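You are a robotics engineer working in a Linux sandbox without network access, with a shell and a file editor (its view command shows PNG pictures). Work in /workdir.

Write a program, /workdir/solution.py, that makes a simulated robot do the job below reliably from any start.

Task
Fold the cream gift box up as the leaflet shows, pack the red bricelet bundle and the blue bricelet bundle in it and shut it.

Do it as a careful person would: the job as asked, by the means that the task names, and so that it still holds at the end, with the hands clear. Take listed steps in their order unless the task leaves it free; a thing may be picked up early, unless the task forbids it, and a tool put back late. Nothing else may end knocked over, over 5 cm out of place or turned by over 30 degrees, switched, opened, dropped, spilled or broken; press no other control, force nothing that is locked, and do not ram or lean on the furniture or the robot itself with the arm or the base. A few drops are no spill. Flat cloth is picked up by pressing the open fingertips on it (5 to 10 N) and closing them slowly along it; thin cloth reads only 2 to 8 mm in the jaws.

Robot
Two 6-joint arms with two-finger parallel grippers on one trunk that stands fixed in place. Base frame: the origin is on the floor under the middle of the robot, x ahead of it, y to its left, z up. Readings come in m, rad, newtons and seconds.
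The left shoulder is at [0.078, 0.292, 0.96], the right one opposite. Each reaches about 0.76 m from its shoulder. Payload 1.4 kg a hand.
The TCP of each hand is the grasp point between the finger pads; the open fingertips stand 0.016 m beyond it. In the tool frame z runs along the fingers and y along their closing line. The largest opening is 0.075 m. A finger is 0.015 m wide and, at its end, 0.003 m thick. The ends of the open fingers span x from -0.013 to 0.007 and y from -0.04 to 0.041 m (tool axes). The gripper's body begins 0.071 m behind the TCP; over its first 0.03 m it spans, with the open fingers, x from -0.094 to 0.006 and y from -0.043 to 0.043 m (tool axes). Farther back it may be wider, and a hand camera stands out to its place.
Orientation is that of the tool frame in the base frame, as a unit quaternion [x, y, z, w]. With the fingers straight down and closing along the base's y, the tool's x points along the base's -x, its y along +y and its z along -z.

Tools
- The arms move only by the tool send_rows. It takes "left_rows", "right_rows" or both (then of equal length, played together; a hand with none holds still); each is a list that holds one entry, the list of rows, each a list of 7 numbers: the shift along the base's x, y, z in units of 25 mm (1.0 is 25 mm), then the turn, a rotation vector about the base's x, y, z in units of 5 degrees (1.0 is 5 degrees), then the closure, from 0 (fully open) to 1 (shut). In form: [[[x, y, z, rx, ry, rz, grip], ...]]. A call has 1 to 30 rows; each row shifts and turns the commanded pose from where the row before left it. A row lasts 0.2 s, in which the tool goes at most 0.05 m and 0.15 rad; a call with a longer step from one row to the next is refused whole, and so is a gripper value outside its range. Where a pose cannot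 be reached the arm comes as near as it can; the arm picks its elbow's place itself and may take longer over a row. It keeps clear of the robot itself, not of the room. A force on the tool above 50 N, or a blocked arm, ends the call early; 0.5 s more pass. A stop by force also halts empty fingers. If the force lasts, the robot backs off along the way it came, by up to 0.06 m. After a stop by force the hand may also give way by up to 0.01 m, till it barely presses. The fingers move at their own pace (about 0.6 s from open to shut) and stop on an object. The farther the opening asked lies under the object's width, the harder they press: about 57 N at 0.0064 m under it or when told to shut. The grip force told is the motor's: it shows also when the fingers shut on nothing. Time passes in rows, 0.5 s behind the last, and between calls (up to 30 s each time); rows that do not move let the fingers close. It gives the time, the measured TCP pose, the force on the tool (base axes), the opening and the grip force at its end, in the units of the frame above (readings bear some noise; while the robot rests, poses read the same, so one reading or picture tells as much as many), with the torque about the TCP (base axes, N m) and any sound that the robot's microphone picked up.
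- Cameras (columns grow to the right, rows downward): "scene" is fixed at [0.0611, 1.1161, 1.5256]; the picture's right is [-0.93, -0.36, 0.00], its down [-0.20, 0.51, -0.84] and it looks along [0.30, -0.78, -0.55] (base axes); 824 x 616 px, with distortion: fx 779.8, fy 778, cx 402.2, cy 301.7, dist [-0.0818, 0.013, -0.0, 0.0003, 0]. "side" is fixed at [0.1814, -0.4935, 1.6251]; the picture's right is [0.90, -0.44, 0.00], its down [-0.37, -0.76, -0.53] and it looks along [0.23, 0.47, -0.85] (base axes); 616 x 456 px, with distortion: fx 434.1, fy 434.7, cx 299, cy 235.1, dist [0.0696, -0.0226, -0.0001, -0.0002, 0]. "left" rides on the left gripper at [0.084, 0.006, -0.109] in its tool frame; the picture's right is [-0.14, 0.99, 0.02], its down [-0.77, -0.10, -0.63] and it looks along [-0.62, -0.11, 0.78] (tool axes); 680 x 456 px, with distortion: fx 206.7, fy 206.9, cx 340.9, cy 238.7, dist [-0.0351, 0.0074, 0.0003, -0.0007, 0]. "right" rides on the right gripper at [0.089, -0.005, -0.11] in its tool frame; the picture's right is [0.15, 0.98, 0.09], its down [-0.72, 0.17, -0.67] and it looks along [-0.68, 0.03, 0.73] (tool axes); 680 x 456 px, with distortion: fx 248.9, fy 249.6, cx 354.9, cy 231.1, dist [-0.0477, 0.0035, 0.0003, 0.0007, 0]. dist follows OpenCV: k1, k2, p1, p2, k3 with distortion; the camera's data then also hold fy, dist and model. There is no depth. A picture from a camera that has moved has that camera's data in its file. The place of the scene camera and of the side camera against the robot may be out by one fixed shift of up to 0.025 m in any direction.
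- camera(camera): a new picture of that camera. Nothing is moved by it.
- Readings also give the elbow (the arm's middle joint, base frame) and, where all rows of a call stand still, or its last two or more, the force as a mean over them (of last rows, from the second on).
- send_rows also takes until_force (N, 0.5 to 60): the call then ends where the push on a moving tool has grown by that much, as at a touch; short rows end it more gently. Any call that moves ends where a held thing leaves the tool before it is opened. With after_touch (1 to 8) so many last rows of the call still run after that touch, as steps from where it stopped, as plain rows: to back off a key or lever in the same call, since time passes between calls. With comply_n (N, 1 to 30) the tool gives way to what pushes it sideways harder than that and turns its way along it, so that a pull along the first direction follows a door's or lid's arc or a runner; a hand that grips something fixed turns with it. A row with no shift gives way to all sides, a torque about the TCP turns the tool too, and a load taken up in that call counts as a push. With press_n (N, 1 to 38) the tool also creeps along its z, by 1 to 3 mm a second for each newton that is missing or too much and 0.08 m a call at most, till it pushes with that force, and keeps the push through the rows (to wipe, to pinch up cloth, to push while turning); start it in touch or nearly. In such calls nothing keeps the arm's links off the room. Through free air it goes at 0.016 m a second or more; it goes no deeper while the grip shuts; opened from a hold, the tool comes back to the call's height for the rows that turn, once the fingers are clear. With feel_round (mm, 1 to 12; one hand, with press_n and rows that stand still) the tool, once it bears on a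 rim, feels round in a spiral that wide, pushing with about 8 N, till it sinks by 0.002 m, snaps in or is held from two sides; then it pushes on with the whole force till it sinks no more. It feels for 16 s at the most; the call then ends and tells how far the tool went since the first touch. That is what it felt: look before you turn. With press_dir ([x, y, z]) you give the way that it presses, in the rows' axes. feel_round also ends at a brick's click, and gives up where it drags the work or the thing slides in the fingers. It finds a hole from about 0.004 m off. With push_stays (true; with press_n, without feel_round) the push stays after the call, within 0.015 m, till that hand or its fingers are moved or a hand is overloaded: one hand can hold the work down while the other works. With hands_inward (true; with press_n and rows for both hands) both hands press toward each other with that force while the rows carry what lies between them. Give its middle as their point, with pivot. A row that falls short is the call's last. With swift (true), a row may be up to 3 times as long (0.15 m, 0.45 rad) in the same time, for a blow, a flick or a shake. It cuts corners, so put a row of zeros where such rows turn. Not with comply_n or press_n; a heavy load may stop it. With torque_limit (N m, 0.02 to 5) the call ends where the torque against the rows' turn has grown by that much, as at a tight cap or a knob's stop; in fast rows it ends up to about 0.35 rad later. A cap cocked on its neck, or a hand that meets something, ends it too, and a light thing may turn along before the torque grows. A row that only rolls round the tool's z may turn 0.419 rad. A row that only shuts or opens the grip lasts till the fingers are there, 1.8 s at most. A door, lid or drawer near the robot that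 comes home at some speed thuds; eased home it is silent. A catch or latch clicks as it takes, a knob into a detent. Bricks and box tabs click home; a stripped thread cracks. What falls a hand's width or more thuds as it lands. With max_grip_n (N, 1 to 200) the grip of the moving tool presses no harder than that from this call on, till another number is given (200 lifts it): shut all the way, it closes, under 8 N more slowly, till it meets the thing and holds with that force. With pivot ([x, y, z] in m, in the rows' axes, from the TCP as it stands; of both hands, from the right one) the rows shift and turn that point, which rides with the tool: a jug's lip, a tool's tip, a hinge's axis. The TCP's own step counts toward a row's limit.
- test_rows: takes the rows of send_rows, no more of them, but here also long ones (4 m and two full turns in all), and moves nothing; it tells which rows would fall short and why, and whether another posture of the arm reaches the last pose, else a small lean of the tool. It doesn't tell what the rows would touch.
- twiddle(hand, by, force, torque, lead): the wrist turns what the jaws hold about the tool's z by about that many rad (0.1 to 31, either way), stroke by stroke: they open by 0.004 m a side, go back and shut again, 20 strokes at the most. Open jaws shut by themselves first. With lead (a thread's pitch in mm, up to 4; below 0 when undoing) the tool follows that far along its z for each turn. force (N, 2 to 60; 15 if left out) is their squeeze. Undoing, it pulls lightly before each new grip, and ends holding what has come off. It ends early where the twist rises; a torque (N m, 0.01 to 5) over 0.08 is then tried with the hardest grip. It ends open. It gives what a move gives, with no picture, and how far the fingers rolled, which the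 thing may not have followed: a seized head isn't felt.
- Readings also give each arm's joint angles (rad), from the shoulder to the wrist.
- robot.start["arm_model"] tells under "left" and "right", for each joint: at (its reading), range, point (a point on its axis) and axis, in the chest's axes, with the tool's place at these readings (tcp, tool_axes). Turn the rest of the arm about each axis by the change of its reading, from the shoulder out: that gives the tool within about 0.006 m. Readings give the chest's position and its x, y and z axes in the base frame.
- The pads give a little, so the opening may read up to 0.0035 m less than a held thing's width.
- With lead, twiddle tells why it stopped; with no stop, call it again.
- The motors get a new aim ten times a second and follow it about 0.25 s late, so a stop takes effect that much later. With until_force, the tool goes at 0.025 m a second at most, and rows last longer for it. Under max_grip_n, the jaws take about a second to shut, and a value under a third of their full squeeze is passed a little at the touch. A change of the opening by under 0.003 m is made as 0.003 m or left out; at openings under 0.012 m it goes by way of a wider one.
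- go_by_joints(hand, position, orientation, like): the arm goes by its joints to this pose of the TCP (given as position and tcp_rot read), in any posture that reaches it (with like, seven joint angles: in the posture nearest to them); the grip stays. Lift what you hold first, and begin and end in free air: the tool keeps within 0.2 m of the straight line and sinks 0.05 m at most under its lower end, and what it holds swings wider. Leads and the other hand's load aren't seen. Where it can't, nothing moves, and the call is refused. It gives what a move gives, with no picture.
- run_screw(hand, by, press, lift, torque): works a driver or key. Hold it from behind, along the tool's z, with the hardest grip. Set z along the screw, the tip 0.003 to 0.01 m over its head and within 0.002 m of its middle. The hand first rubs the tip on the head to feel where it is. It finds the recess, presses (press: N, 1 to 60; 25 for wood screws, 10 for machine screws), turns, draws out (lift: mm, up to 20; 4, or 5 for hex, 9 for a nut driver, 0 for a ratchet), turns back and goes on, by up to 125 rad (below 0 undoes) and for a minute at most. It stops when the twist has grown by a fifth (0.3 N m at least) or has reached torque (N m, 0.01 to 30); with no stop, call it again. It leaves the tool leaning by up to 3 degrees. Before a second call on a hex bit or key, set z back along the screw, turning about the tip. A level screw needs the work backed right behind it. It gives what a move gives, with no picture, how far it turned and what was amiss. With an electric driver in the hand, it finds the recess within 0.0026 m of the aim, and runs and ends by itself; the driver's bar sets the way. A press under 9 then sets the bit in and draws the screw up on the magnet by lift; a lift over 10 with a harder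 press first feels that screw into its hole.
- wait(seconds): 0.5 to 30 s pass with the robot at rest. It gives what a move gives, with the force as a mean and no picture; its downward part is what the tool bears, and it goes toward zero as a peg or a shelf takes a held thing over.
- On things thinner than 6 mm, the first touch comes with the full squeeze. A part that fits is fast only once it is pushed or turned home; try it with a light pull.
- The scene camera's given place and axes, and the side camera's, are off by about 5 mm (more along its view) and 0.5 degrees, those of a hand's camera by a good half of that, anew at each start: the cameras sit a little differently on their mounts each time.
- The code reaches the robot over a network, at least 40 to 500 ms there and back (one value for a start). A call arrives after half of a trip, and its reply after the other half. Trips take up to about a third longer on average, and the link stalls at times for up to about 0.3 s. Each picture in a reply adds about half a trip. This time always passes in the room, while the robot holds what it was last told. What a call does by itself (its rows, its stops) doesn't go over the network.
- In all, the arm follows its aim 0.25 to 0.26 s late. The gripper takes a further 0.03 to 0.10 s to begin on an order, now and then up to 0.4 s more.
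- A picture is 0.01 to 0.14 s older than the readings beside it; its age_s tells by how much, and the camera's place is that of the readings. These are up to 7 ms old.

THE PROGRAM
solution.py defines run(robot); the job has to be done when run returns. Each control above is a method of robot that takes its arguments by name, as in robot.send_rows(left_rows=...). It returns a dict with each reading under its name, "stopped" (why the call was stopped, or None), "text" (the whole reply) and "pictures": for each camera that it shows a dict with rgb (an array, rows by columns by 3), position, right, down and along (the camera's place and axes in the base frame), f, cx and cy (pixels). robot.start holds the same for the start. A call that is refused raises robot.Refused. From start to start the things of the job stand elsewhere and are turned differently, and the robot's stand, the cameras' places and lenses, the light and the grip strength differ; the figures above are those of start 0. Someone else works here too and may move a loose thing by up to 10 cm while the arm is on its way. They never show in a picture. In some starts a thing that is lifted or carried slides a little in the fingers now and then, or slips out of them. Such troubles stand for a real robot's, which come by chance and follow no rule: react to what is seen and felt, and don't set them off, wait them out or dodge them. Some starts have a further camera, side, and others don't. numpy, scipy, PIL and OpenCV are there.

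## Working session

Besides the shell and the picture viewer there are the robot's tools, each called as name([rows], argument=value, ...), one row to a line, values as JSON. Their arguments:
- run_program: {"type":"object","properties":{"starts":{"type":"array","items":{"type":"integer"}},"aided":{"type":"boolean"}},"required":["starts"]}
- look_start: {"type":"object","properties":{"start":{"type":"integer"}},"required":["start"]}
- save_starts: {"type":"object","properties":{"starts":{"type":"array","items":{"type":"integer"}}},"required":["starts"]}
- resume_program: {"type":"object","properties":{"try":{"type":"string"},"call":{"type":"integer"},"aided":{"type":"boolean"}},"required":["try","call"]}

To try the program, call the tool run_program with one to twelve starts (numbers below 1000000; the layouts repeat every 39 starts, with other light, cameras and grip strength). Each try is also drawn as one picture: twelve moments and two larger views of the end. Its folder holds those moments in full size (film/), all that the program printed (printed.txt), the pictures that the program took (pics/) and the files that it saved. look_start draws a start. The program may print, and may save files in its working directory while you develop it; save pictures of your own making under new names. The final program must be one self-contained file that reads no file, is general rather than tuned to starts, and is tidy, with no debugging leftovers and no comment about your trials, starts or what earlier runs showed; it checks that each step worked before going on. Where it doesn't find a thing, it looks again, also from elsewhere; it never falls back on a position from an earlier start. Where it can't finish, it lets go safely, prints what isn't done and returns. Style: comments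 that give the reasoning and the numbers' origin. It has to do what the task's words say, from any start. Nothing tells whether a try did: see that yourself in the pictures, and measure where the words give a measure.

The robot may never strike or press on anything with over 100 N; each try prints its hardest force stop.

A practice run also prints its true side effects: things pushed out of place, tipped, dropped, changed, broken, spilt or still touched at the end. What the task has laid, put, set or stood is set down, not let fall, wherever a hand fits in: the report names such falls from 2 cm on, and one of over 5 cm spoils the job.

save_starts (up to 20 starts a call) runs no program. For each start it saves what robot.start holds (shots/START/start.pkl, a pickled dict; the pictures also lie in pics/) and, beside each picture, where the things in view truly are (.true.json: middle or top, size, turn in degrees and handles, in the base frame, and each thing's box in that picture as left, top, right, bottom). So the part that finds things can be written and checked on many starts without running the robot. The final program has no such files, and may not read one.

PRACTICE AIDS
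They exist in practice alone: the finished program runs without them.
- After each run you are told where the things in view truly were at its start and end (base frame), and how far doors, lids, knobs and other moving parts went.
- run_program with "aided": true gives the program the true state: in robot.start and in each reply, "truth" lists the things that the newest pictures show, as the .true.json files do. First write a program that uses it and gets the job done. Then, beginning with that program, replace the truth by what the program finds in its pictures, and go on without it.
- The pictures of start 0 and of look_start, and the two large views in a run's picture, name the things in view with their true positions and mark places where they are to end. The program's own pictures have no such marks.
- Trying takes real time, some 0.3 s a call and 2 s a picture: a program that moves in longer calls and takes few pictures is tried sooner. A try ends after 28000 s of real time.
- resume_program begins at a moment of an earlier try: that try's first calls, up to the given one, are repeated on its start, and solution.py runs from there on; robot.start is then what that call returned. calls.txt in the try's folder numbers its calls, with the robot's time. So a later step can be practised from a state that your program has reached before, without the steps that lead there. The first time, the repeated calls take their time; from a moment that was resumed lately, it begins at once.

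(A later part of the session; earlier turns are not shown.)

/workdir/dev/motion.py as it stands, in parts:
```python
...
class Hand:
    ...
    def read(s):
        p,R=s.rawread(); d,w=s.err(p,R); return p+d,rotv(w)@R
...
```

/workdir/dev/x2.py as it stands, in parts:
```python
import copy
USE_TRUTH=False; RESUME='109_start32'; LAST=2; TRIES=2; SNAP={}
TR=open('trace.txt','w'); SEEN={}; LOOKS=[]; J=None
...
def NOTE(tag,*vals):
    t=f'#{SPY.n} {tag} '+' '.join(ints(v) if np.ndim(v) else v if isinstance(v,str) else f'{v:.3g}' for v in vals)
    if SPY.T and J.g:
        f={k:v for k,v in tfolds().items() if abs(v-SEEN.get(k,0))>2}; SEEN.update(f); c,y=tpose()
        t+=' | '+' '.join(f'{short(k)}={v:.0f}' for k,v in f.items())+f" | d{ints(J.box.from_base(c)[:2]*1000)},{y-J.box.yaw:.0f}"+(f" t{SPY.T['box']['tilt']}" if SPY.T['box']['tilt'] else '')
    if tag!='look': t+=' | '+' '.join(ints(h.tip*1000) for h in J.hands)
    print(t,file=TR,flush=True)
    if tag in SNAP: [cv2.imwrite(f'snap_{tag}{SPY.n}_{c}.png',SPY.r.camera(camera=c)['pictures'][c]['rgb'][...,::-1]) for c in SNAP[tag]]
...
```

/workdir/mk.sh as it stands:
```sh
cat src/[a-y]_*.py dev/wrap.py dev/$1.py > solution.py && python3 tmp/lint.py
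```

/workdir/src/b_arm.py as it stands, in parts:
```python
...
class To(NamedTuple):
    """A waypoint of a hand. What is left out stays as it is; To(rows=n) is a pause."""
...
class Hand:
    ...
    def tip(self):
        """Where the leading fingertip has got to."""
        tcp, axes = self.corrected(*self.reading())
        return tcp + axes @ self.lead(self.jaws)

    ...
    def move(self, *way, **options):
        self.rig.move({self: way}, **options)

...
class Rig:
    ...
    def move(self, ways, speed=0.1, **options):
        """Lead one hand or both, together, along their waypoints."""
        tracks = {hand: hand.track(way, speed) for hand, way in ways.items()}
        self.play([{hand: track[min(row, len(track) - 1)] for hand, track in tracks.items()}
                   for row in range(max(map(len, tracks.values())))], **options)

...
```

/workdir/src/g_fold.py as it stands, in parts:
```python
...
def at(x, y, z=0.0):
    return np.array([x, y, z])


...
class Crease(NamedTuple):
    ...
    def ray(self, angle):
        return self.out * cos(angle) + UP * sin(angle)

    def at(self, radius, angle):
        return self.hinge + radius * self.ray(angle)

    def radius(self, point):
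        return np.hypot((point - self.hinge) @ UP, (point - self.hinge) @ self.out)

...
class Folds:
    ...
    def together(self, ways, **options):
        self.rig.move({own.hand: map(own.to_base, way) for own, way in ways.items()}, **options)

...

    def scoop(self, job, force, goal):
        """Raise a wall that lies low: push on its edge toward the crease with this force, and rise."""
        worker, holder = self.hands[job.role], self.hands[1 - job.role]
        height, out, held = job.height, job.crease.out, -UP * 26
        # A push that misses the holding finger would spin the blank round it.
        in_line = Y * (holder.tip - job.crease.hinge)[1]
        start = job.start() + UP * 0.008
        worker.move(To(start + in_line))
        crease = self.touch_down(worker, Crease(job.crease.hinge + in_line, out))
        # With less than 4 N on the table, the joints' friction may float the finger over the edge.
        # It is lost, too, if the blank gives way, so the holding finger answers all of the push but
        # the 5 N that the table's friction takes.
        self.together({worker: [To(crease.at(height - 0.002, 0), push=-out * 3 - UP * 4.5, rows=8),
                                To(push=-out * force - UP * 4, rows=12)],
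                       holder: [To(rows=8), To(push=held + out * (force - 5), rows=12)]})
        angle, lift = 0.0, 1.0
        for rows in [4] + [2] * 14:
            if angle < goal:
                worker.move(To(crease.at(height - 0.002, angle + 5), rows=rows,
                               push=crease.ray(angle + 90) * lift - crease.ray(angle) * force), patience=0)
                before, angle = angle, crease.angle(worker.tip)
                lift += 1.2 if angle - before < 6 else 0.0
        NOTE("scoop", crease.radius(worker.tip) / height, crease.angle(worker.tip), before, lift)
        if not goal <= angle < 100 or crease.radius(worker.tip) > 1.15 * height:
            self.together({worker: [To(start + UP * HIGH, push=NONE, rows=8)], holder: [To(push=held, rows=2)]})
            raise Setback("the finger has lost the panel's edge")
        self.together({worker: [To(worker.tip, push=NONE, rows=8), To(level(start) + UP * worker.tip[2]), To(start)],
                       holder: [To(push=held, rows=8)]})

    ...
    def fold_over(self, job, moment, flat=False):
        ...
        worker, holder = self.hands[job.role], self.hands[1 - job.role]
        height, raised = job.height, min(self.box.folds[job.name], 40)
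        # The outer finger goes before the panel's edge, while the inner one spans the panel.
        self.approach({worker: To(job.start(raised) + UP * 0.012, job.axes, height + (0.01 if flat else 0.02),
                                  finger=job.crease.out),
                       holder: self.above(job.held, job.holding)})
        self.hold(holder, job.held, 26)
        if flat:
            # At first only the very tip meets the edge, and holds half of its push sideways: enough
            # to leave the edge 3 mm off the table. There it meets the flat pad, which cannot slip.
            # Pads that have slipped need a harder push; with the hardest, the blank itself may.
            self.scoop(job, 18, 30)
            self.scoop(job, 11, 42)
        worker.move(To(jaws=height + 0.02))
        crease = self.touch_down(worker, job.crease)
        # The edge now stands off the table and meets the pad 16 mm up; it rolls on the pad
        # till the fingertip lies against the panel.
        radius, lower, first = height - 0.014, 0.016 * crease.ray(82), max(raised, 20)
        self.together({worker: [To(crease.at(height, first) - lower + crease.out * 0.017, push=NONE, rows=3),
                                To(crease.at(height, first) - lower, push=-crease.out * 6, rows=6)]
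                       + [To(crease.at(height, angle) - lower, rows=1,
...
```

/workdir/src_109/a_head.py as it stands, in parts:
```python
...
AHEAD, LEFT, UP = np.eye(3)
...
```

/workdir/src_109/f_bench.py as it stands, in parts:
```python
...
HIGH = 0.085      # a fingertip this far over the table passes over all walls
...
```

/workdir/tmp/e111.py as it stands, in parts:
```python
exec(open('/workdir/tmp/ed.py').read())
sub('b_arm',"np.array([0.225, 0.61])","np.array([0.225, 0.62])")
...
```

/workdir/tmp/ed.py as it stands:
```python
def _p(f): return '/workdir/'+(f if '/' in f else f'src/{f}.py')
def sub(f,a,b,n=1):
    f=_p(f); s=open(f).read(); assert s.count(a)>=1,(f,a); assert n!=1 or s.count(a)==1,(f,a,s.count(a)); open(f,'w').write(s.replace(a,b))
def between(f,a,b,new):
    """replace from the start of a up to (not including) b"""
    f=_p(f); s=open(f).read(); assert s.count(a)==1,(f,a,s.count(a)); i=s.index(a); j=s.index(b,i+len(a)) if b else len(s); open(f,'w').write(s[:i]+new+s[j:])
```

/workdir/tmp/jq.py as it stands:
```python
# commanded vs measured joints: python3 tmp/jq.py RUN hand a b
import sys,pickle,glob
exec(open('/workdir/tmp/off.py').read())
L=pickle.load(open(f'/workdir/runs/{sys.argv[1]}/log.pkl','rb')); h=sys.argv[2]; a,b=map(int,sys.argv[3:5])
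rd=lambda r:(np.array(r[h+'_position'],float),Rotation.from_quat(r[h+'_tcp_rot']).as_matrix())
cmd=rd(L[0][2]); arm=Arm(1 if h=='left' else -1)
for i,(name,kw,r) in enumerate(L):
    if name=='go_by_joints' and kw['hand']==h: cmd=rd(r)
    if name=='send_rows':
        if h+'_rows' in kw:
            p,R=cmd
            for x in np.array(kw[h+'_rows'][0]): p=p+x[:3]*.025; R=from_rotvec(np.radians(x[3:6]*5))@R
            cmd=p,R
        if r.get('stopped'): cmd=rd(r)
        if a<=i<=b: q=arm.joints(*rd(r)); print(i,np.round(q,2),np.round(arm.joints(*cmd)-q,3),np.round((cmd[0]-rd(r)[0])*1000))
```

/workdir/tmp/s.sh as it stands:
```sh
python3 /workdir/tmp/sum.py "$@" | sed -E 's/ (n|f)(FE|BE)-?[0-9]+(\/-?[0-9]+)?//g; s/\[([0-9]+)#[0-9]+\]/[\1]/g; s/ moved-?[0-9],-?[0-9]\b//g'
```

```bash
cd /workdir && python3 tmp/lv2.py 111_start32 173 182 |  sed -E 's/(r -?[0-9]+,-?[0-9]+,-?[0-9]+) -?[0-9]+,-?[0-9]+,-?[0-9]+ /\1 /'; python3 tmp/lv2.py 111_start32 197 203 |  sed -E 's/(r -?[0-9]+,-?[0-9]+,-?[0-9]+) -?[0-9]+,-?[0-9]+,-?[0-9]+ /\1 /'; sed -i 's/^L=pickle/np.set_printoptions(precision=3); L=pickle/' tmp/jq.py; python3 tmp/jq.py 109_start22 right 292 300
```

```text
#173 t359 box 0,0,0 |r 129,31,-3 w55 F0,-1,7 |l -46,30,-13 w0 F-2,6,25 | lfe=-42 lbe=-42 ls=89 
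#174 t364 box 0,-1,0 |r 111,33,-5 w57 F14,0,0 |l -36,29,-8 w0 F-15,4,27 |  
#175 t365 box 0,-1,0 |r 111,33,-1 w57 F19,0,-2 |l -36,29,-8 w0 F-13,5,27 | rs=4 
#176 t366 box 0,-1,0 |r 110,33,1 w57 F18,-1,-2 |l -36,29,-8 w0 F-13,4,28 | rs=6 
#177 t367 box 0,-1,0 |r 110,33,3 w57 F18,0,-4 |l -36,29,-8 w0 F-12,3,27 | rs=9 
#178 t368 box 0,-1,0 |r 110,33,5 w57 F18,0,-4 |l -36,29,-8 w0 F-13,4,27 | rs=12 
#179 t369 box 0,-1,0 |r 109,33,8 w57 F18,0,-5 |l -36,29,-8 w0 F-14,3,26 | rs=16 
#180 t370 box 0,-1,0 |r 107,33,13 w57 F19,0,-2 |l -36,29,-8 w0 F-13,3,26 | rs=24 
#181 t371 box 10,-2,1 |r -25,27,24 w55 F0,-2,3 |l -35,30,-8 w0 F-11,4,25 | rs=8 
#182 t373 box 15,-2,1 |r 114,-11,92 w55 F-3,1,0 |l -45,30,-10 w0 F-1,5,22 |  
#197 t406 box 0,0,0 |r 128,32,-3 w55 F-7,0,8 |l -45,28,-10 w0 F-3,6,25 | lfe=-42 lbe=-42 ls=89 rs=8 
#198 t411 box 0,0,0 |r 110,32,-5 w57 F17,0,0 |l -36,28,-7 w0 F-12,3,25 |  
#199 t412 box 0,0,0 |r 109,33,4 w57 F16,1,0 |l -36,27,-7 w0 F-12,2,26 | rs=19 
#200 t413 box 0,0,0 |r 108,32,6 w57 F18,1,-2 |l -36,27,-7 w0 F-12,2,25 | rs=21 
#201 t414 box 0,0,0 |r 107,33,9 w57 F18,0,-1 |l -36,27,-7 w0 F-11,3,25 | rs=26 
#202 t415 box 0,0,0 |r 105,33,11 w57 F19,0,0 |l -36,27,-7 w0 F-12,1,24 | rs=30 
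#203 t416 box 0,0,0 |r 103,33,16 w57 F14,1,1 |l -36,27,-7 w0 F-11,2,26 | rs=36 
292 [-0.02  0.94  1.36  0.92  1.13 -1.44] [ 0.024  0.019  0.082  0.369 -0.044  0.074] [-119.   18.   15.]
293 [-0.02  0.94  1.37  0.93  1.13 -1.44] [ 0.026  0.019  0.087  0.426 -0.051  0.083] [-132.   20.   25.]
294 [-0.02  0.94  1.37  0.93  1.13 -1.44] [ 0.029  0.031  0.092  0.475 -0.06   0.093] [-145.   22.   29.]
295 [-0.02  0.94  1.37  0.93  1.13 -1.44] [ 0.03   0.028  0.09   0.473 -0.063  0.093] [-143.   23.   30.]
296 [-0.02  0.94  1.36  0.93  1.13 -1.44] [ 0.029  0.023  0.092  0.47  -0.067  0.09 ] [-142.   23.   31.]
297 [-0.02  0.93  1.36  0.94  1.13 -1.44] [ 0.03   0.019  0.093  0.47  -0.066  0.092] [-142.   24.   32.]
298 [-0.02  0.92  1.37  0.94  1.13 -1.44] [ 0.029  0.023  0.098  0.485 -0.059  0.094] [-147.   22.   33.]
299 [-0.02  0.91  1.38  0.95  1.13 -1.44] [ 0.029  0.028  0.094  0.492 -0.06   0.096] [-147.   22.   33.]
300 [-0.02  0.91  1.38  0.94  1.13 -1.44] [ 0.029  0.029  0.098  0.5   -0.055  0.097] [-151.   22.   33.]
```

```bash
cd /workdir && cat > tmp/e112.py <<'EOF'
exec(open('/workdir/tmp/ed.py').read())
sub('g_fold',"def scoop(self, job, force, goal):","def scoop(self, job, force, lift, goal):")
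sub('g_fold','"""Raise a wall that lies low: push on its edge toward the crease with this force, and rise."""',
 '"""Raise a low wall to an angle: push on its edge toward the crease, and lift harder and harder."""')
between('g_fold',"        angle, lift = 0.0, 1.0","            self.together({worker: [To(start + UP * HIGH",'''        angle, foot = 0.0, worker.tip[2]
        for rows in [4] + [2] * 15:
            if angle < goal:
                worker.move(To(crease.at(height - 0.002, angle + 5), rows=rows,
                               push=crease.ray(angle + 90) * lift - crease.ray(angle) * force), patience=0)
                before, angle = angle, np.degrees((worker.tip[2] - foot) / height)
                lift += 0.06 * force if angle - before < 4 else 0.0
        NOTE("scoop", crease.radius(worker.tip) / height, angle, before, lift)
        if angle < goal or crease.angle(worker.tip) > 100 or crease.radius(worker.tip) > 1.15 * height:
''')
sub('g_fold',"self.scoop(job, 18, 30)","self.scoop(job, 18, 1, 22)")
sub('g_fold',"self.scoop(job, 11, 42)","self.scoop(job, 11, -1, 27)")
between('g_fold',"            # At first only the very tip","            self.scoop(job, 18",'''            # At first only the very tip meets the edge and lifts it by friction, just past the 15
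            # degrees at which the crease gives. That leaves the edge 3 mm or more off the table,
            # where the finger undercuts it.
''')
EOF
python3 tmp/e112.py && sed -i "s/RESUME='109_start32'; LAST=2; TRIES=2/RESUME=None; LAST=99; TRIES=6/" dev/x2.py && sh mk.sh x2 | grep -v attr
```

```text
(no output)
```

run_program(starts=[14,32,38,18,22,37], aided=true)

```text
start 14: the program ran to its end; ended at 1142 s after 551 calls; force stops 0; side effects: none; picture: runs/112_start14/film.png
truly, at the start (base frame, m): cream gift box middle [0.478, 0.112, 0.739], turned 14.0 degrees; bricelet bundle middle [0.663, -0.253, 0.75], turned 64.0 degrees; cream gift box inside top [0.478, 0.114, 0.74], turned 14.0 degrees; bricelet bundle middle [0.36, 0.529, 0.75], turned -3.0 degrees; cream gift box lid flap middle [0.397, 0.437, 0.739], turned to 0.0 degrees (shut 90.0, open 0.0); cream gift box left lid wing middle [0.324, 0.312, 0.739], turned to 0.0 degrees (shut 90.0, open 0.0); cream gift box lid middle [0.423, 0.333, 0.739], turned to 0.0 degrees (shut 90.0, open 0.0); cream gift box right lid wing middle [0.521, 0.361, 0.739], turned to 0.0 degrees (shut 90.0, open 0.0); cream gift box left back ear middle [0.342, 0.198, 0.739], turned to 0.0 degrees (shut 90.0, open 0.0)
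truly, at the end (base frame, m): cream gift box middle [0.503, -0.009, 0.739], turned 0.0 degrees; bricelet bundle middle [0.663, -0.253, 0.75], turned 64.0 degrees; cream gift box inside top [0.503, -0.007, 0.741], turned 0.0 degrees; bricelet bundle middle [0.36, 0.529, 0.75], turned -3.0 degrees; cream gift box inner wall middle [0.503, -0.12, 0.809], turned to 1.5 degrees (shut 90.0, open 0.0); cream gift box wall top middle [0.503, -0.13, 0.783], turned to 57.8 degrees (shut 90.0, open 0.0); cream gift box left front ear middle [0.448, -0.096, 0.764], turned to 90.4 degrees (shut 90.0, open 0.0); cream gift box front wall middle [0.503, -0.115, 0.759], turned to 51.5 degrees (shut 90.0, open 0.0); cream gift box left back ear middle [0.446, 0.078, 0.764], turned to 91.9 degrees (shut 90.0, open 0.0); cream gift box right back ear middle [0.56, 0.077, 0.765], turned to 92.4 degrees (shut 90.0, open 0.0); cream gift box left side middle [0.417, -0.008, 0.765], turned to 90.6 degrees (shut 90.0, open 0.0); cream gift box right front ear middle [0.558, -0.096, 0.765], turned to 89.6 degrees (shut 90.0, open 0.0); cream gift box right side middle [0.589, -0.009, 0.765], turned to 90.3 degrees (shut 90.0, open 0.0); cream gift box back wall middle [0.503, 0.108, 0.739], turned to -0.0 degrees (shut 90.0, open 0.0); cream gift box lid middle [0.503, 0.219, 0.739], turned to 0.0 degrees (shut 90.0, open 0.0); cream gift box left lid wing middle [0.402, 0.223, 0.739], turned to 0.1 degrees (shut 90.0, open 0.0)
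truly, parts that move: cream gift box lid flap turns from 90 (shut) to 0 (open) degrees: 0 at the start, 0 to 0.1 on the way, 0.1 at the end; cream gift box left lid wing turns from 90 (shut) to 0 (open) degrees: 0 at the start, 0 to 0.1 on the way, 0.1 at the end; cream gift box lid turns from 90 (shut) to 0 (open) degrees: 0 at the start, -0.1 to 2.8 on the way, 0 at the end; cream gift box right lid wing turns from 90 (shut) to 0 (open) degrees: 0 at the start, 0 to 0.1 on the way, 0.1 at the end; cream gift box left back ear turns from 90 (shut) to 0 (open) degrees: 0 at the start, -70.7 to 164 on the way, 91.9 at the end; cream gift box back wall turns from 90 (shut) to 0 (open) degrees: -0 at the start, -3.2 to 2.1 on the way, -0 at the end; cream gift box right back ear turns from 90 (shut) to 0 (open) degrees: 0 at the start, -74.7 to 165 on the way, 92.4 at the end; cream gift box left side turns from 90 (shut) to 0 (open) degrees: 0 at the start, 0 to 158.9 on the way, 90.6 at the end
the near side wall up: stopped in row 2 (right hand): the arm was blocked; the commanded pose is now the measured one
the near side wall up: the finger has lost the panel's edge
the inner wall's tabs home: the inner wall does not go down
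the inner wall's tabs home: the inner wall does not go down
the inner wall's tabs home: the inner wall does not go down
the inner wall's tabs home: the inner wall does not go down
the inner wall's tabs home: the inner wall does not go down
the inner wall's tabs home: the inner wall does not go down
STOP at 7

start 32: the program ran to its end; ended at 1011 s after 487 calls; force stops 0; side effects: none; picture: runs/112_start32/film.png
truly, at the start (base frame, m): cream gift box middle [0.467, -0.099, 0.742], turned 7.0 degrees; bricelet bundle middle [0.456, -0.484, 0.753], turned -68.0 degrees; cream gift box inside top [0.467, -0.097, 0.743], turned 7.0 degrees; bricelet bundle middle [0.52, 0.284, 0.753], turned 174.0 degrees; cream gift box left front ear middle [0.384, -0.229, 0.742], turned to -0.0 degrees (shut 90.0, open 0.0); cream gift box left side middle [0.369, -0.111, 0.742], turned to 0.0 degrees (shut 90.0, open 0.0); cream gift box front wall middle [0.482, -0.215, 0.742], turned to -0.0 degrees (shut 90.0, open 0.0); cream gift box wall top middle [0.485, -0.24, 0.742], turned to 0.0 degrees (shut 90.0, open 0.0); cream gift box inner wall middle [0.488, -0.265, 0.742], turned to 0.0 degrees (shut 90.0, open 0.0); cream gift box left back ear middle [0.355, 0.004, 0.742], turned to 0.0 degrees (shut 90.0, open 0.0); cream gift box lid flap middle [0.425, 0.233, 0.742], turned to 0.0 degrees (shut 90.0, open 0.0); cream gift box right front ear middle [0.579, -0.204, 0.742], turned to -0.0 degrees (shut 90.0, open 0.0); cream gift box back wall middle [0.452, 0.017, 0.742], turned to -0.0 degrees (shut 90.0, open 0.0); cream gift box right side middle [0.564, -0.087, 0.742], turned to 0.0 degrees (shut 90.0, open 0.0); cream gift box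 right back ear middle [0.55, 0.029, 0.742], turned to 0.0 degrees (shut 90.0, open 0.0); cream gift box left lid wing middle [0.35, 0.119, 0.742], turned to 0.0 degrees (shut 90.0, open 0.0)
truly, at the end (base frame, m): cream gift box middle [0.477, -0.065, 0.742], turned -1.0 degrees; bricelet bundle middle [0.42, -0.604, 0.753], turned -44.0 degrees; cream gift box inside top [0.477, -0.063, 0.744], turned -1.0 degrees; bricelet bundle middle [0.512, 0.425, 0.753], turned -180.0 degrees; cream gift box left front ear middle [0.426, -0.159, 0.765], turned to 82.0 degrees (shut 90.0, open 0.0); cream gift box left back ear middle [0.427, 0.025, 0.764], turned to 93.1 degrees (shut 90.0, open 0.0); cream gift box inner wall middle [0.474, -0.224, 0.776], turned to -1.4 degrees (shut 90.0, open 0.0); cream gift box right back ear middle [0.528, 0.024, 0.764], turned to 92.5 degrees (shut 90.0, open 0.0); cream gift box wall top middle [0.474, -0.203, 0.761], turned to 13.9 degrees (shut 90.0, open 0.0); cream gift box right front ear middle [0.523, -0.155, 0.764], turned to 92.9 degrees (shut 90.0, open 0.0); cream gift box front wall middle [0.475, -0.18, 0.751], turned to 22.9 degrees (shut 90.0, open 0.0); cream gift box left side middle [0.4, -0.064, 0.764], turned to 89.4 degrees (shut 90.0, open 0.0); cream gift box right side middle [0.552, -0.066, 0.764], turned to 90.9 degrees (shut 90.0, open 0.0); cream gift box back wall middle [0.479, 0.052, 0.742], turned to 0.0 degrees (shut 90.0, open 0.0); cream gift box lid middle [0.48, 0.163, 0.742], turned to -0.0 degrees (shut 90.0, open 0.0); cream gift box left lid wing middle [0.392, 0.168, 0.742], turned to 0.0 degrees (shut 90.0, open 0.0)
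truly, parts that move: cream gift box left front ear turns from 90 (shut) to 0 (open) degrees: -0 at the start, -78.9 to 164.7 on the way, 82 at the end; cream gift box left side turns from 90 (shut) to 0 (open) degrees: 0 at the start, 0 to 161.2 on the way, 89.4 at the end; cream gift box front wall turns from 90 (shut) to 0 (open) degrees: -0 at the start, -0 to 90.7 on the way, 22.9 at the end; cream gift box wall top turns from 90 (shut) to 0 (open) degrees: 0 at the start, 0 to 32.1 on the way, 13.9 at the end; cream gift box inner wall turns from 90 (shut) to 0 (open) degrees: 0 at the start, -1.4 to 12.9 on the way, -1.4 at the end; cream gift box left back ear turns from 90 (shut) to 0 (open) degrees: 0 at the start, -78.9 to 165.5 on the way, 93.1 at the end; cream gift box lid flap turns from 90 (shut) to 0 (open) degrees: 0 at the start, 0 to 0 on the way, 0 at the end; cream gift box right front ear turns from 90 (shut) to 0 (open) degrees: -0 at the start, -78 to 164.9 on the way, 92.9 at the end
the inner wall's tabs home: the jaws closed to 0.0 mm
the inner wall's tabs home: the jaws closed to 0.0 mm
the inner wall's tabs home: the jaws closed to 0.0 mm
the inner wall's tabs home: the jaws closed to 0.0 mm
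the inner wall's tabs home: the jaws closed to 0.0 mm
the inner wall's tabs home: the jaws closed to 0.0 mm
STOP at 7

start 38: the program ran to its end; ended at 1698 s after 709 calls; force stops 0; side effects: none; picture: runs/112_start38/film.png
truly, at the start (base frame, m): cream gift box middle [0.358, 0.011, 0.745], turned 14.0 degrees; bricelet bundle middle [0.353, -0.347, 0.756], turned 147.0 degrees; cream gift box inside top [0.357, 0.012, 0.747], turned 14.0 degrees; bricelet bundle middle [0.369, 0.41, 0.756], turned -49.0 degrees; cream gift box back wall middle [0.329, 0.127, 0.745], turned to -0.0 degrees (shut 90.0, open 0.0); cream gift box left back ear middle [0.219, 0.099, 0.745], turned to 0.0 degrees (shut 90.0, open 0.0); cream gift box lid middle [0.302, 0.238, 0.745], turned to 0.0 degrees (shut 90.0, open 0.0); cream gift box right back ear middle [0.44, 0.153, 0.745], turned to 0.0 degrees (shut 90.0, open 0.0); cream gift box left lid wing middle [0.2, 0.216, 0.745], turned to 0.0 degrees (shut 90.0, open 0.0); cream gift box left side middle [0.247, -0.017, 0.745], turned to -0.0 degrees (shut 90.0, open 0.0); cream gift box right lid wing middle [0.402, 0.266, 0.745], turned to 0.0 degrees (shut 90.0, open 0.0); cream gift box right side middle [0.469, 0.038, 0.745], turned to -0.0 degrees (shut 90.0, open 0.0); cream gift box lid flap middle [0.276, 0.344, 0.745], turned to 0.0 degrees (shut 90.0, open 0.0); cream gift box front wall middle [0.386, -0.106, 0.745], turned to -0.0 degrees (shut 90.0, open 0.0); cream gift box left front ear middle [0.276, -0.133, 0.745], turned to -0.0 degrees (shut 90.0, open 0.0); cream gift box wall top middle [0.393, -0.135, 0.745], turned to -0.0 degrees (shut 90.0, open 0.0)
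truly, at the end (base frame, m): cream gift box wall top middle [0.41, -0.104, 0.8], turned to 81.7 degrees (shut 90.0, open 0.0); cream gift box front wall middle [0.41, -0.108, 0.772], turned to 89.5 degrees (shut 90.0, open 0.0); cream gift box inner wall middle [0.41, -0.101, 0.773], turned to 97.5 degrees (shut 90.0, open 0.0); cream gift box lid flap middle [0.409, -0.096, 0.776], turned to 87.4 degrees (shut 90.0, open 0.0); cream gift box back wall middle [0.397, 0.078, 0.772], turned to 87.7 degrees (shut 90.0, open 0.0); leaflet middle [0.657, 0.235, 0.876], turned -95.0 degrees; cream gift box left side middle [0.317, -0.021, 0.772], turned to 90.4 degrees (shut 90.0, open 0.0); cream gift box left lid wing middle [0.324, -0.017, 0.778], turned to 97.8 degrees (shut 90.0, open 0.0)
truly, parts that move: cream gift box back wall turns from 90 (shut) to 0 (open) degrees: -0 at the start, -4.7 to 90.5 on the way, 87.7 at the end; cream gift box left back ear turns from 90 (shut) to 0 (open) degrees: 0 at the start, -77 to 164.4 on the way, 89.5 at the end; cream gift box lid turns from 90 (shut) to 0 (open) degrees: 0 at the start, -2.4 to 92.3 on the way, 92.3 at the end; cream gift box right back ear turns from 90 (shut) to 0 (open) degrees: 0 at the start, -76.2 to 161.8 on the way, 89.5 at the end; cream gift box left lid wing turns from 90 (shut) to 0 (open) degrees: 0 at the start, -0.1 to 172 on the way, 97.8 at the end; cream gift box left side turns from 90 (shut) to 0 (open) degrees: -0 at the start, -0 to 160.6 on the way, 90.4 at the end; cream gift box right lid wing turns from 90 (shut) to 0 (open) degrees: 0 at the start, -0.4 to 172 on the way, 98.4 at the end; cream gift box right side turns from 90 (shut) to 0 (open) degrees: -0 at the start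, -0 to 160.4 on the way, 89.9 at the end
   HEARD 386 click, click
ALL DONE

start 18: the program ran to its end; ended at 1456 s after 617 calls; force stops 0; side effects: none; picture: runs/112_start18/film.png
truly, at the start (base frame, m): cream gift box middle [0.36, -0.004, 0.744], turned -11.0 degrees; bricelet bundle middle [0.384, 0.414, 0.755], turned -58.0 degrees; cream gift box inside top [0.36, -0.003, 0.745], turned -11.0 degrees; bricelet bundle middle [0.381, -0.304, 0.755], turned -8.0 degrees; cream gift box left back ear middle [0.28, 0.118, 0.744], turned to 0.0 degrees (shut 90.0, open 0.0); cream gift box back wall middle [0.379, 0.1, 0.744], turned to -0.0 degrees (shut 90.0, open 0.0); cream gift box left lid wing middle [0.309, 0.219, 0.744], turned to 0.0 degrees (shut 90.0, open 0.0); cream gift box front wall middle [0.34, -0.109, 0.744], turned to -0.0 degrees (shut 90.0, open 0.0); cream gift box wall top middle [0.335, -0.135, 0.744], turned to -0.0 degrees (shut 90.0, open 0.0); cream gift box inner wall middle [0.33, -0.161, 0.744], turned to -0.0 degrees (shut 90.0, open 0.0); cream gift box lid middle [0.398, 0.199, 0.744], turned to 0.0 degrees (shut 90.0, open 0.0); cream gift box left side middle [0.26, 0.015, 0.744], turned to 0.0 degrees (shut 90.0, open 0.0); cream gift box left front ear middle [0.24, -0.091, 0.744], turned to -0.0 degrees (shut 90.0, open 0.0); cream gift box right front ear middle [0.44, -0.129, 0.744], turned to -0.0 degrees (shut 90.0, open 0.0); cream gift box right back ear middle [0.479, 0.08, 0.744], turned to 0.0 degrees (shut 90.0, open 0.0); cream gift box right side middle [0.46, -0.023, 0.744], turned to 0.0 degrees (shut 90.0, open 0.0)
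truly, at the end (base frame, m): cream gift box inside top [0.397, -0.03, 0.745], turned 0.0 degrees; cream gift box wall top middle [0.398, -0.111, 0.791], turned to 82.5 degrees (shut 90.0, open 0.0); cream gift box front wall middle [0.398, -0.115, 0.768], turned to 89.4 degrees (shut 90.0, open 0.0); cream gift box inner wall middle [0.398, -0.107, 0.769], turned to 96.5 degrees (shut 90.0, open 0.0); cream gift box left side middle [0.319, -0.032, 0.768], turned to 90.4 degrees (shut 90.0, open 0.0); cream gift box back wall middle [0.397, 0.052, 0.768], turned to 87.5 degrees (shut 90.0, open 0.0); cream gift box left lid wing middle [0.327, -0.028, 0.771], turned to 99.0 degrees (shut 90.0, open 0.0); cream gift box lid middle [0.397, -0.025, 0.789], turned to 94.1 degrees (shut 90.0, open 0.0)
truly, parts that move: cream gift box left back ear turns from 90 (shut) to 0 (open) degrees: 0 at the start, -77.3 to 165.2 on the way, 89.4 at the end; cream gift box back wall turns from 90 (shut) to 0 (open) degrees: -0 at the start, -1.8 to 90.6 on the way, 87.5 at the end; cream gift box left lid wing turns from 90 (shut) to 0 (open) degrees: 0 at the start, 0 to 172 on the way, 99 at the end; cream gift box front wall turns from 90 (shut) to 0 (open) degrees: -0 at the start, -0 to 90.8 on the way, 89.4 at the end; cream gift box wall top turns from 90 (shut) to 0 (open) degrees: -0 at the start, -0 to 98.5 on the way, 82.5 at the end; cream gift box inner wall turns from 90 (shut) to 0 (open) degrees: -0 at the start, -0 to 108.5 on the way, 96.5 at the end; cream gift box lid turns from 90 (shut) to 0 (open) degrees: 0 at the start, -2.1 to 94.1 on the way, 94.1 at the end; cream gift box left side turns from 90 (shut) to 0 (open) degrees: 0 at the start, 0 to 160.4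 on the way, 90.4 at the end
   HEARD 357 click, click
ALL DONE

start 22: the program ran to its end; ended at 727 s after 327 calls; force stops 0; side effects: none; picture: runs/112_start22/film.png
truly, at the start (base frame, m): cream gift box middle [0.356, -0.189, 0.735], turned -6.0 degrees; bricelet bundle middle [0.405, -0.531, 0.745], turned -165.0 degrees; cream gift box inside top [0.356, -0.187, 0.736], turned -6.0 degrees; bricelet bundle middle [0.438, 0.285, 0.745], turned 103.0 degrees; cream gift box front wall middle [0.343, -0.306, 0.735], turned to -0.0 degrees (shut 90.0, open 0.0); cream gift box left front ear middle [0.239, -0.296, 0.735], turned to -0.0 degrees (shut 90.0, open 0.0); cream gift box wall top middle [0.34, -0.334, 0.735], turned to -0.0 degrees (shut 90.0, open 0.0); cream gift box left side middle [0.251, -0.178, 0.735], turned to 0.0 degrees (shut 90.0, open 0.0); cream gift box inner wall middle [0.337, -0.361, 0.735], turned to 0.0 degrees (shut 90.0, open 0.0); cream gift box right front ear middle [0.447, -0.318, 0.735], turned to -0.0 degrees (shut 90.0, open 0.0); cream gift box right side middle [0.46, -0.2, 0.735], turned to 0.0 degrees (shut 90.0, open 0.0); cream gift box lid flap middle [0.391, 0.147, 0.735], turned to 0.0 degrees (shut 90.0, open 0.0); cream gift box back wall middle [0.368, -0.072, 0.735], turned to -0.0 degrees (shut 90.0, open 0.0); cream gift box left back ear middle [0.264, -0.061, 0.735], turned to 0.0 degrees (shut 90.0, open 0.0); cream gift box right back ear middle [0.472, -0.083, 0.735], turned to 0.0 degrees (shut 90.0, open 0.0); cream gift box lid middle [0.38, 0.04, 0.735], turned to 0.0 degrees (shut 90.0, open 0.0)
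truly, at the end (base frame, m): cream gift box middle [0.445, 0.138, 0.735], turned 3.0 degrees; bricelet bundle middle [0.405, -0.531, 0.745], turned -165.0 degrees; cream gift box inside top [0.445, 0.14, 0.736], turned 3.0 degrees; bricelet bundle middle [0.404, 0.56, 0.745], turned -1.0 degrees; cream gift box left side middle [0.341, 0.134, 0.735], turned to 0.0 degrees (shut 90.0, open 0.0); cream gift box back wall middle [0.44, 0.256, 0.735], turned to -0.0 degrees (shut 90.0, open 0.0); cream gift box right back ear middle [0.544, 0.26, 0.735], turned to 0.0 degrees (shut 90.0, open 0.0); cream gift box right side middle [0.55, 0.143, 0.735], turned to 0.0 degrees (shut 90.0, open 0.0); cream gift box left back ear middle [0.335, 0.251, 0.735], turned to 0.0 degrees (shut 90.0, open 0.0); cream gift box left front ear middle [0.346, 0.015, 0.735], turned to 0.0 degrees (shut 90.0, open 0.0); cream gift box front wall middle [0.451, 0.021, 0.735], turned to 0.0 degrees (shut 90.0, open 0.0); cream gift box wall top middle [0.452, -0.007, 0.735], turned to -0.0 degrees (shut 90.0, open 0.0); cream gift box lid middle [0.435, 0.369, 0.735], turned to 0.0 degrees (shut 90.0, open 0.0); cream gift box right lid wing middle [0.529, 0.376, 0.735], turned to 0.0 degrees (shut 90.0, open 0.0); cream gift box right front ear middle [0.555, 0.025, 0.735], turned to 0.0 degrees (shut 90.0, open 0.0); cream gift box inner wall middle [0.453, -0.034, 0.735], turned to -0.0 degrees (shut 90.0, open 0.0)
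truly, parts that move: cream gift box front wall turns from 90 (shut) to 0 (open) degrees: -0 at the start, -0 to -0 on the way, 0 at the end; cream gift box left front ear turns from 90 (shut) to 0 (open) degrees: -0 at the start, -0 to -0 on the way, 0 at the end; cream gift box wall top turns from 90 (shut) to 0 (open) degrees: -0 at the start, -0 to -0 on the way, -0 at the end; cream gift box left side turns from 90 (shut) to 0 (open) degrees: 0 at the start, 0 to 0.1 on the way, 0 at the end; cream gift box inner wall turns from 90 (shut) to 0 (open) degrees: 0 at the start, 0 to 0 on the way, -0 at the end; cream gift box right front ear turns from 90 (shut) to 0 (open) degrees: -0 at the start, -0 to -0 on the way, 0 at the end; cream gift box right side turns from 90 (shut) to 0 (open) degrees: 0 at the start, 0 to 0 on the way, 0 at the end; cream gift box lid flap turns from 90 (shut) to 0 (open) degrees: 0 at the start, 0 to 0 on the way, 0 at the end
   !! ['right ow 2 (row 2: the arm would meet the other arm; short by 0.012 m and 0.017 rad)']
the near side wall up: right hand out of reach, approached as far as the arm can: row 2 (row 2: the arm would meet the other arm; short by 0.012 m and 0.017 rad)
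   !! ['right ow 2 (row 2: the arm would meet the other arm; short by 0.006 m and 0.017 rad)']
the near side wall up: right hand out of reach, approached as far as the arm can: row 2 (row 2: the arm would meet the other arm; short by 0.006 m and 0.017 rad)
   !! ['right ow 1 (row 1: the arm would meet the other arm; short by 0.009 m and 0.017 rad)']
the near side wall up: right hand out of reach, approached as far as the arm can: row 1 (row 1: the arm would meet the other arm; short by 0.009 m and 0.017 rad)
   !! ['right ow 2 (row 2: the arm would meet the other arm; short by 0.005 m and 0.017 rad)']
the near side wall up: right hand out of reach, approached as far as the arm can: row 2 (row 2: the arm would meet the other arm; short by 0.005 m and 0.017 rad)
   !! ['right ow 1 (row 1: the arm would meet the other arm; short by 0.005 m and 0.017 rad)']
the near side wall up: right hand out of reach, approached as far as the arm can: row 1 (row 1: the arm would meet the other arm; short by 0.005 m and 0.017 rad)
   !! ['right ow 2 (row 2: the arm would meet the other arm; short by 0.009 m and 0.017 rad)']
the near side wall up: right hand out of reach, approached as far as the arm can: row 2 (row 2: the arm would meet the other arm; short by 0.009 m and 0.017 rad)
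STOP at 0

start 37: the program ran to its end; ended at 1922 s after 805 calls; force stops 0; side effects: none; picture: runs/112_start37/film.png
truly, at the start (base frame, m): cream gift box middle [0.501, -0.181, 0.735], turned -23.0 degrees; bricelet bundle middle [0.681, 0.257, 0.746], turned -63.0 degrees; cream gift box inside top [0.502, -0.18, 0.736], turned -23.0 degrees; bricelet bundle middle [0.357, -0.474, 0.746], turned 97.0 degrees; cream gift box inner wall middle [0.437, -0.331, 0.735], turned to -0.0 degrees (shut 90.0, open 0.0); cream gift box wall top middle [0.447, -0.307, 0.735], turned to -0.0 degrees (shut 90.0, open 0.0); cream gift box left front ear middle [0.357, -0.243, 0.735], turned to -0.0 degrees (shut 90.0, open 0.0); cream gift box front wall middle [0.458, -0.283, 0.735], turned to -0.0 degrees (shut 90.0, open 0.0); cream gift box left back ear middle [0.445, -0.039, 0.735], turned to 0.0 degrees (shut 90.0, open 0.0); cream gift box right front ear middle [0.555, -0.328, 0.735], turned to -0.0 degrees (shut 90.0, open 0.0); cream gift box left side middle [0.402, -0.139, 0.735], turned to 0.0 degrees (shut 90.0, open 0.0); cream gift box left lid wing middle [0.497, 0.057, 0.735], turned to 0.0 degrees (shut 90.0, open 0.0); cream gift box right side middle [0.6, -0.224, 0.735], turned to 0.0 degrees (shut 90.0, open 0.0); cream gift box back wall middle [0.544, -0.08, 0.735], turned to -0.0 degrees (shut 90.0, open 0.0); cream gift box lid middle [0.585, 0.016, 0.735], turned to 0.0 degrees (shut 90.0, open 0.0); cream gift box right back ear middle [0.643, -0.123, 0.735], turned to 0.0 degrees (shut 90.0, open 0.0)
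truly, at the end (base frame, m): cream gift box wall top middle [0.412, -0.096, 0.782], turned to 78.5 degrees (shut 90.0, open 0.0); cream gift box front wall middle [0.412, -0.099, 0.758], turned to 89.5 degrees (shut 90.0, open 0.0); cream gift box inner wall middle [0.412, -0.092, 0.76], turned to 100.4 degrees (shut 90.0, open 0.0); cream gift box back wall middle [0.434, 0.074, 0.758], turned to 87.4 degrees (shut 90.0, open 0.0)
truly, parts that move: cream gift box inner wall turns from 90 (shut) to 0 (open) degrees: -0 at the start, -0 to 113.3 on the way, 100.4 at the end; cream gift box wall top turns from 90 (shut) to 0 (open) degrees: -0 at the start, -0 to 98.6 on the way, 78.5 at the end; cream gift box left front ear turns from 90 (shut) to 0 (open) degrees: -0 at the start, -78.2 to 164.5 on the way, 89.6 at the end; cream gift box front wall turns from 90 (shut) to 0 (open) degrees: -0 at the start, -0 to 90.7 on the way, 89.5 at the end; cream gift box left back ear turns from 90 (shut) to 0 (open) degrees: 0 at the start, -78 to 164.7 on the way, 89.4 at the end; cream gift box right front ear turns from 90 (shut) to 0 (open) degrees: -0 at the start, -77.4 to 163.8 on the way, 89.6 at the end; cream gift box left side turns from 90 (shut) to 0 (open) degrees: 0 at the start, 0 to 160.7 on the way, 90.2 at the end; cream gift box left lid wing turns from 90 (shut) to 0 (open) degrees: 0 at the start, -0.3 to 172 on the way, 99 at the end
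the near side wall up: stopped in row 2 (right hand): the arm was blocked; the commanded pose is now the measured one
the near side wall up: the finger has lost the panel's edge
the inner wall's tabs home: not yet as it should be
   HEARD 456 click, click
the blue bundle packed: stopped in row 21 (right hand): the held thing left the tool; the commanded pose is now the measured one
ALL DONE
```

```bash
cd /workdir && sed -i 's/s\/ moved-/s\/ (back|lid)-?[0-9]?[0-9](\\\/-?[0-9]+)? (lid-?[0-9](\\\/-?[0-9]+)?) \/ \/g; s\/ moved-/' tmp/s.sh; sh tmp/s.sh 112
```

```text
112_start14 172,181,52 171,181 10,1,3 1,1,0 [0] !!stopped in row 2 (right hand): the arm was blocked; the commanded pose is now the measured one nW2 s33 s27 !!LOST nW58 nW88 [1] . . s27 s27 fW90 nW92 [2] . [3] . [4] . [5] . [6] . front50/48 rim48/48 d2,5,0 [7] !!the inner wall does not go down !!the inner wall does not go down . !!the inner wall does not go down !!the inner wall does not go down . !!the inner wall does not go down !!the inner wall does not go down !!>> STOP at 7 
112_start18 156,165,47 156,165 2,2,-1 -1,-2,0 [0] grip48.4 . . s28 s29 nW92 [1] grip48.4 . . s31 s30 fW92 nW92 [2] . [3] . [4] . [5] . [6] front46 rim57 [7] fixresume slip14 slip22 click slip28 [8] flap12 [9] . flap8 nG40 fG2 [10] . flap12 nG38 fG38 [11] flap14 nG100/100 fG36 [12] . flap10 nG98 fG100 [13] flap52 nG96 fG100 [14] grip48.4 packed-1,2 . [15] grip48.4 packed1,4 . [16] back90 lid94 flap90 !!>> ALL DONE 
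112_start22 159,185,50 160,186 0,1,0 2,3,-1 [0] grip48.6 . . . !!right(row 2: MEET other arm; short by 0.012 !! nW0 . !!right(row 2: MEET other arm; short by 0.006 !! nW0 . !!right(row 1: MEET other arm; short by 0.009 !! nW0 . !!right(row 2: MEET other arm; short by 0.005 !! nW0 . !!right(row 1: MEET other arm; short by 0.005 !! nW0 . !!right(row 2: MEET other arm; short by 0.009 !! !!>> STOP at 0 
112_start32 150,187,45 151,188 2,4,-1 -1,2,-1 [0] grip48.5 . s24 s29 nW94/92 [1] grip48.5 . . s31 s29 fW94/94 nW92 [2] . [3] . [4] . [5] . [6] . front40 rim18 [7] !!the jaws closed to 0.0 mm !!the jaws closed to 0.0 mm !!the jaws closed to 0.0 mm !!the jaws closed to 0.0 mm !!the jaws closed to 0.0 mm !!the jaws closed to 0.0 mm !!>> STOP at 7 
112_start37 167,173,47 169,173 13,0,-5 2,0,0 [0] . !!stopped in row 2 (right hand): the arm was blocked; the commanded pose is now the measured one nW6 . s49 !!LOST nW58 . nW96/94 [1] grip48.5 . . s27 s29 fW94/93 nW88 [2] . [3] . [4] . [5] . [6] rake0.972 grip48.5 . . front54/47 rim42/50 [7] rim !!NY slip14 click slip22 [8] flap14/12 [9] flap12 nG40 fG6 [10] . flap16 nG36 fG36 [11] . flap10 nG102 fG36 [12] . flap10 nG102 fG100 [13] flap46 nG102 fG102 [14] . grip48.5 packed2,-1 . [15] grip48.3 !!stopped in row 21 (right hand): the held thing left the tool; the commanded pose is now the measured one moved2,23 d13,-1,3 . grip48.5 packed-1,5 . [16] back90 lid93 flap90 !!>> ALL DONE 
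112_start38 174,185,54 174,185 -1,-1,1 2,2,1 [0] grip48.3 . grip48.6 . . . s24 s30 nW92 [1] . s23 s29 fW92 nW92 [2] . [3] . [4] . [5] . [6] front50 rim51 [7] slip14 click slip22 [8] flap16 [9] . . flap14 nG38 fG4 [10] . flap16 nG34 fG40 [11] . flap18 nG106 fG38 [12] . . flap16 nG98 fG102 [13] flap64 nG100 fG102 [14] grip48.3 packed0,-4 . [15] grip48.6 packed1,-1 . [16] back90 lid96 flap70 !!>> ALL DONE 
```

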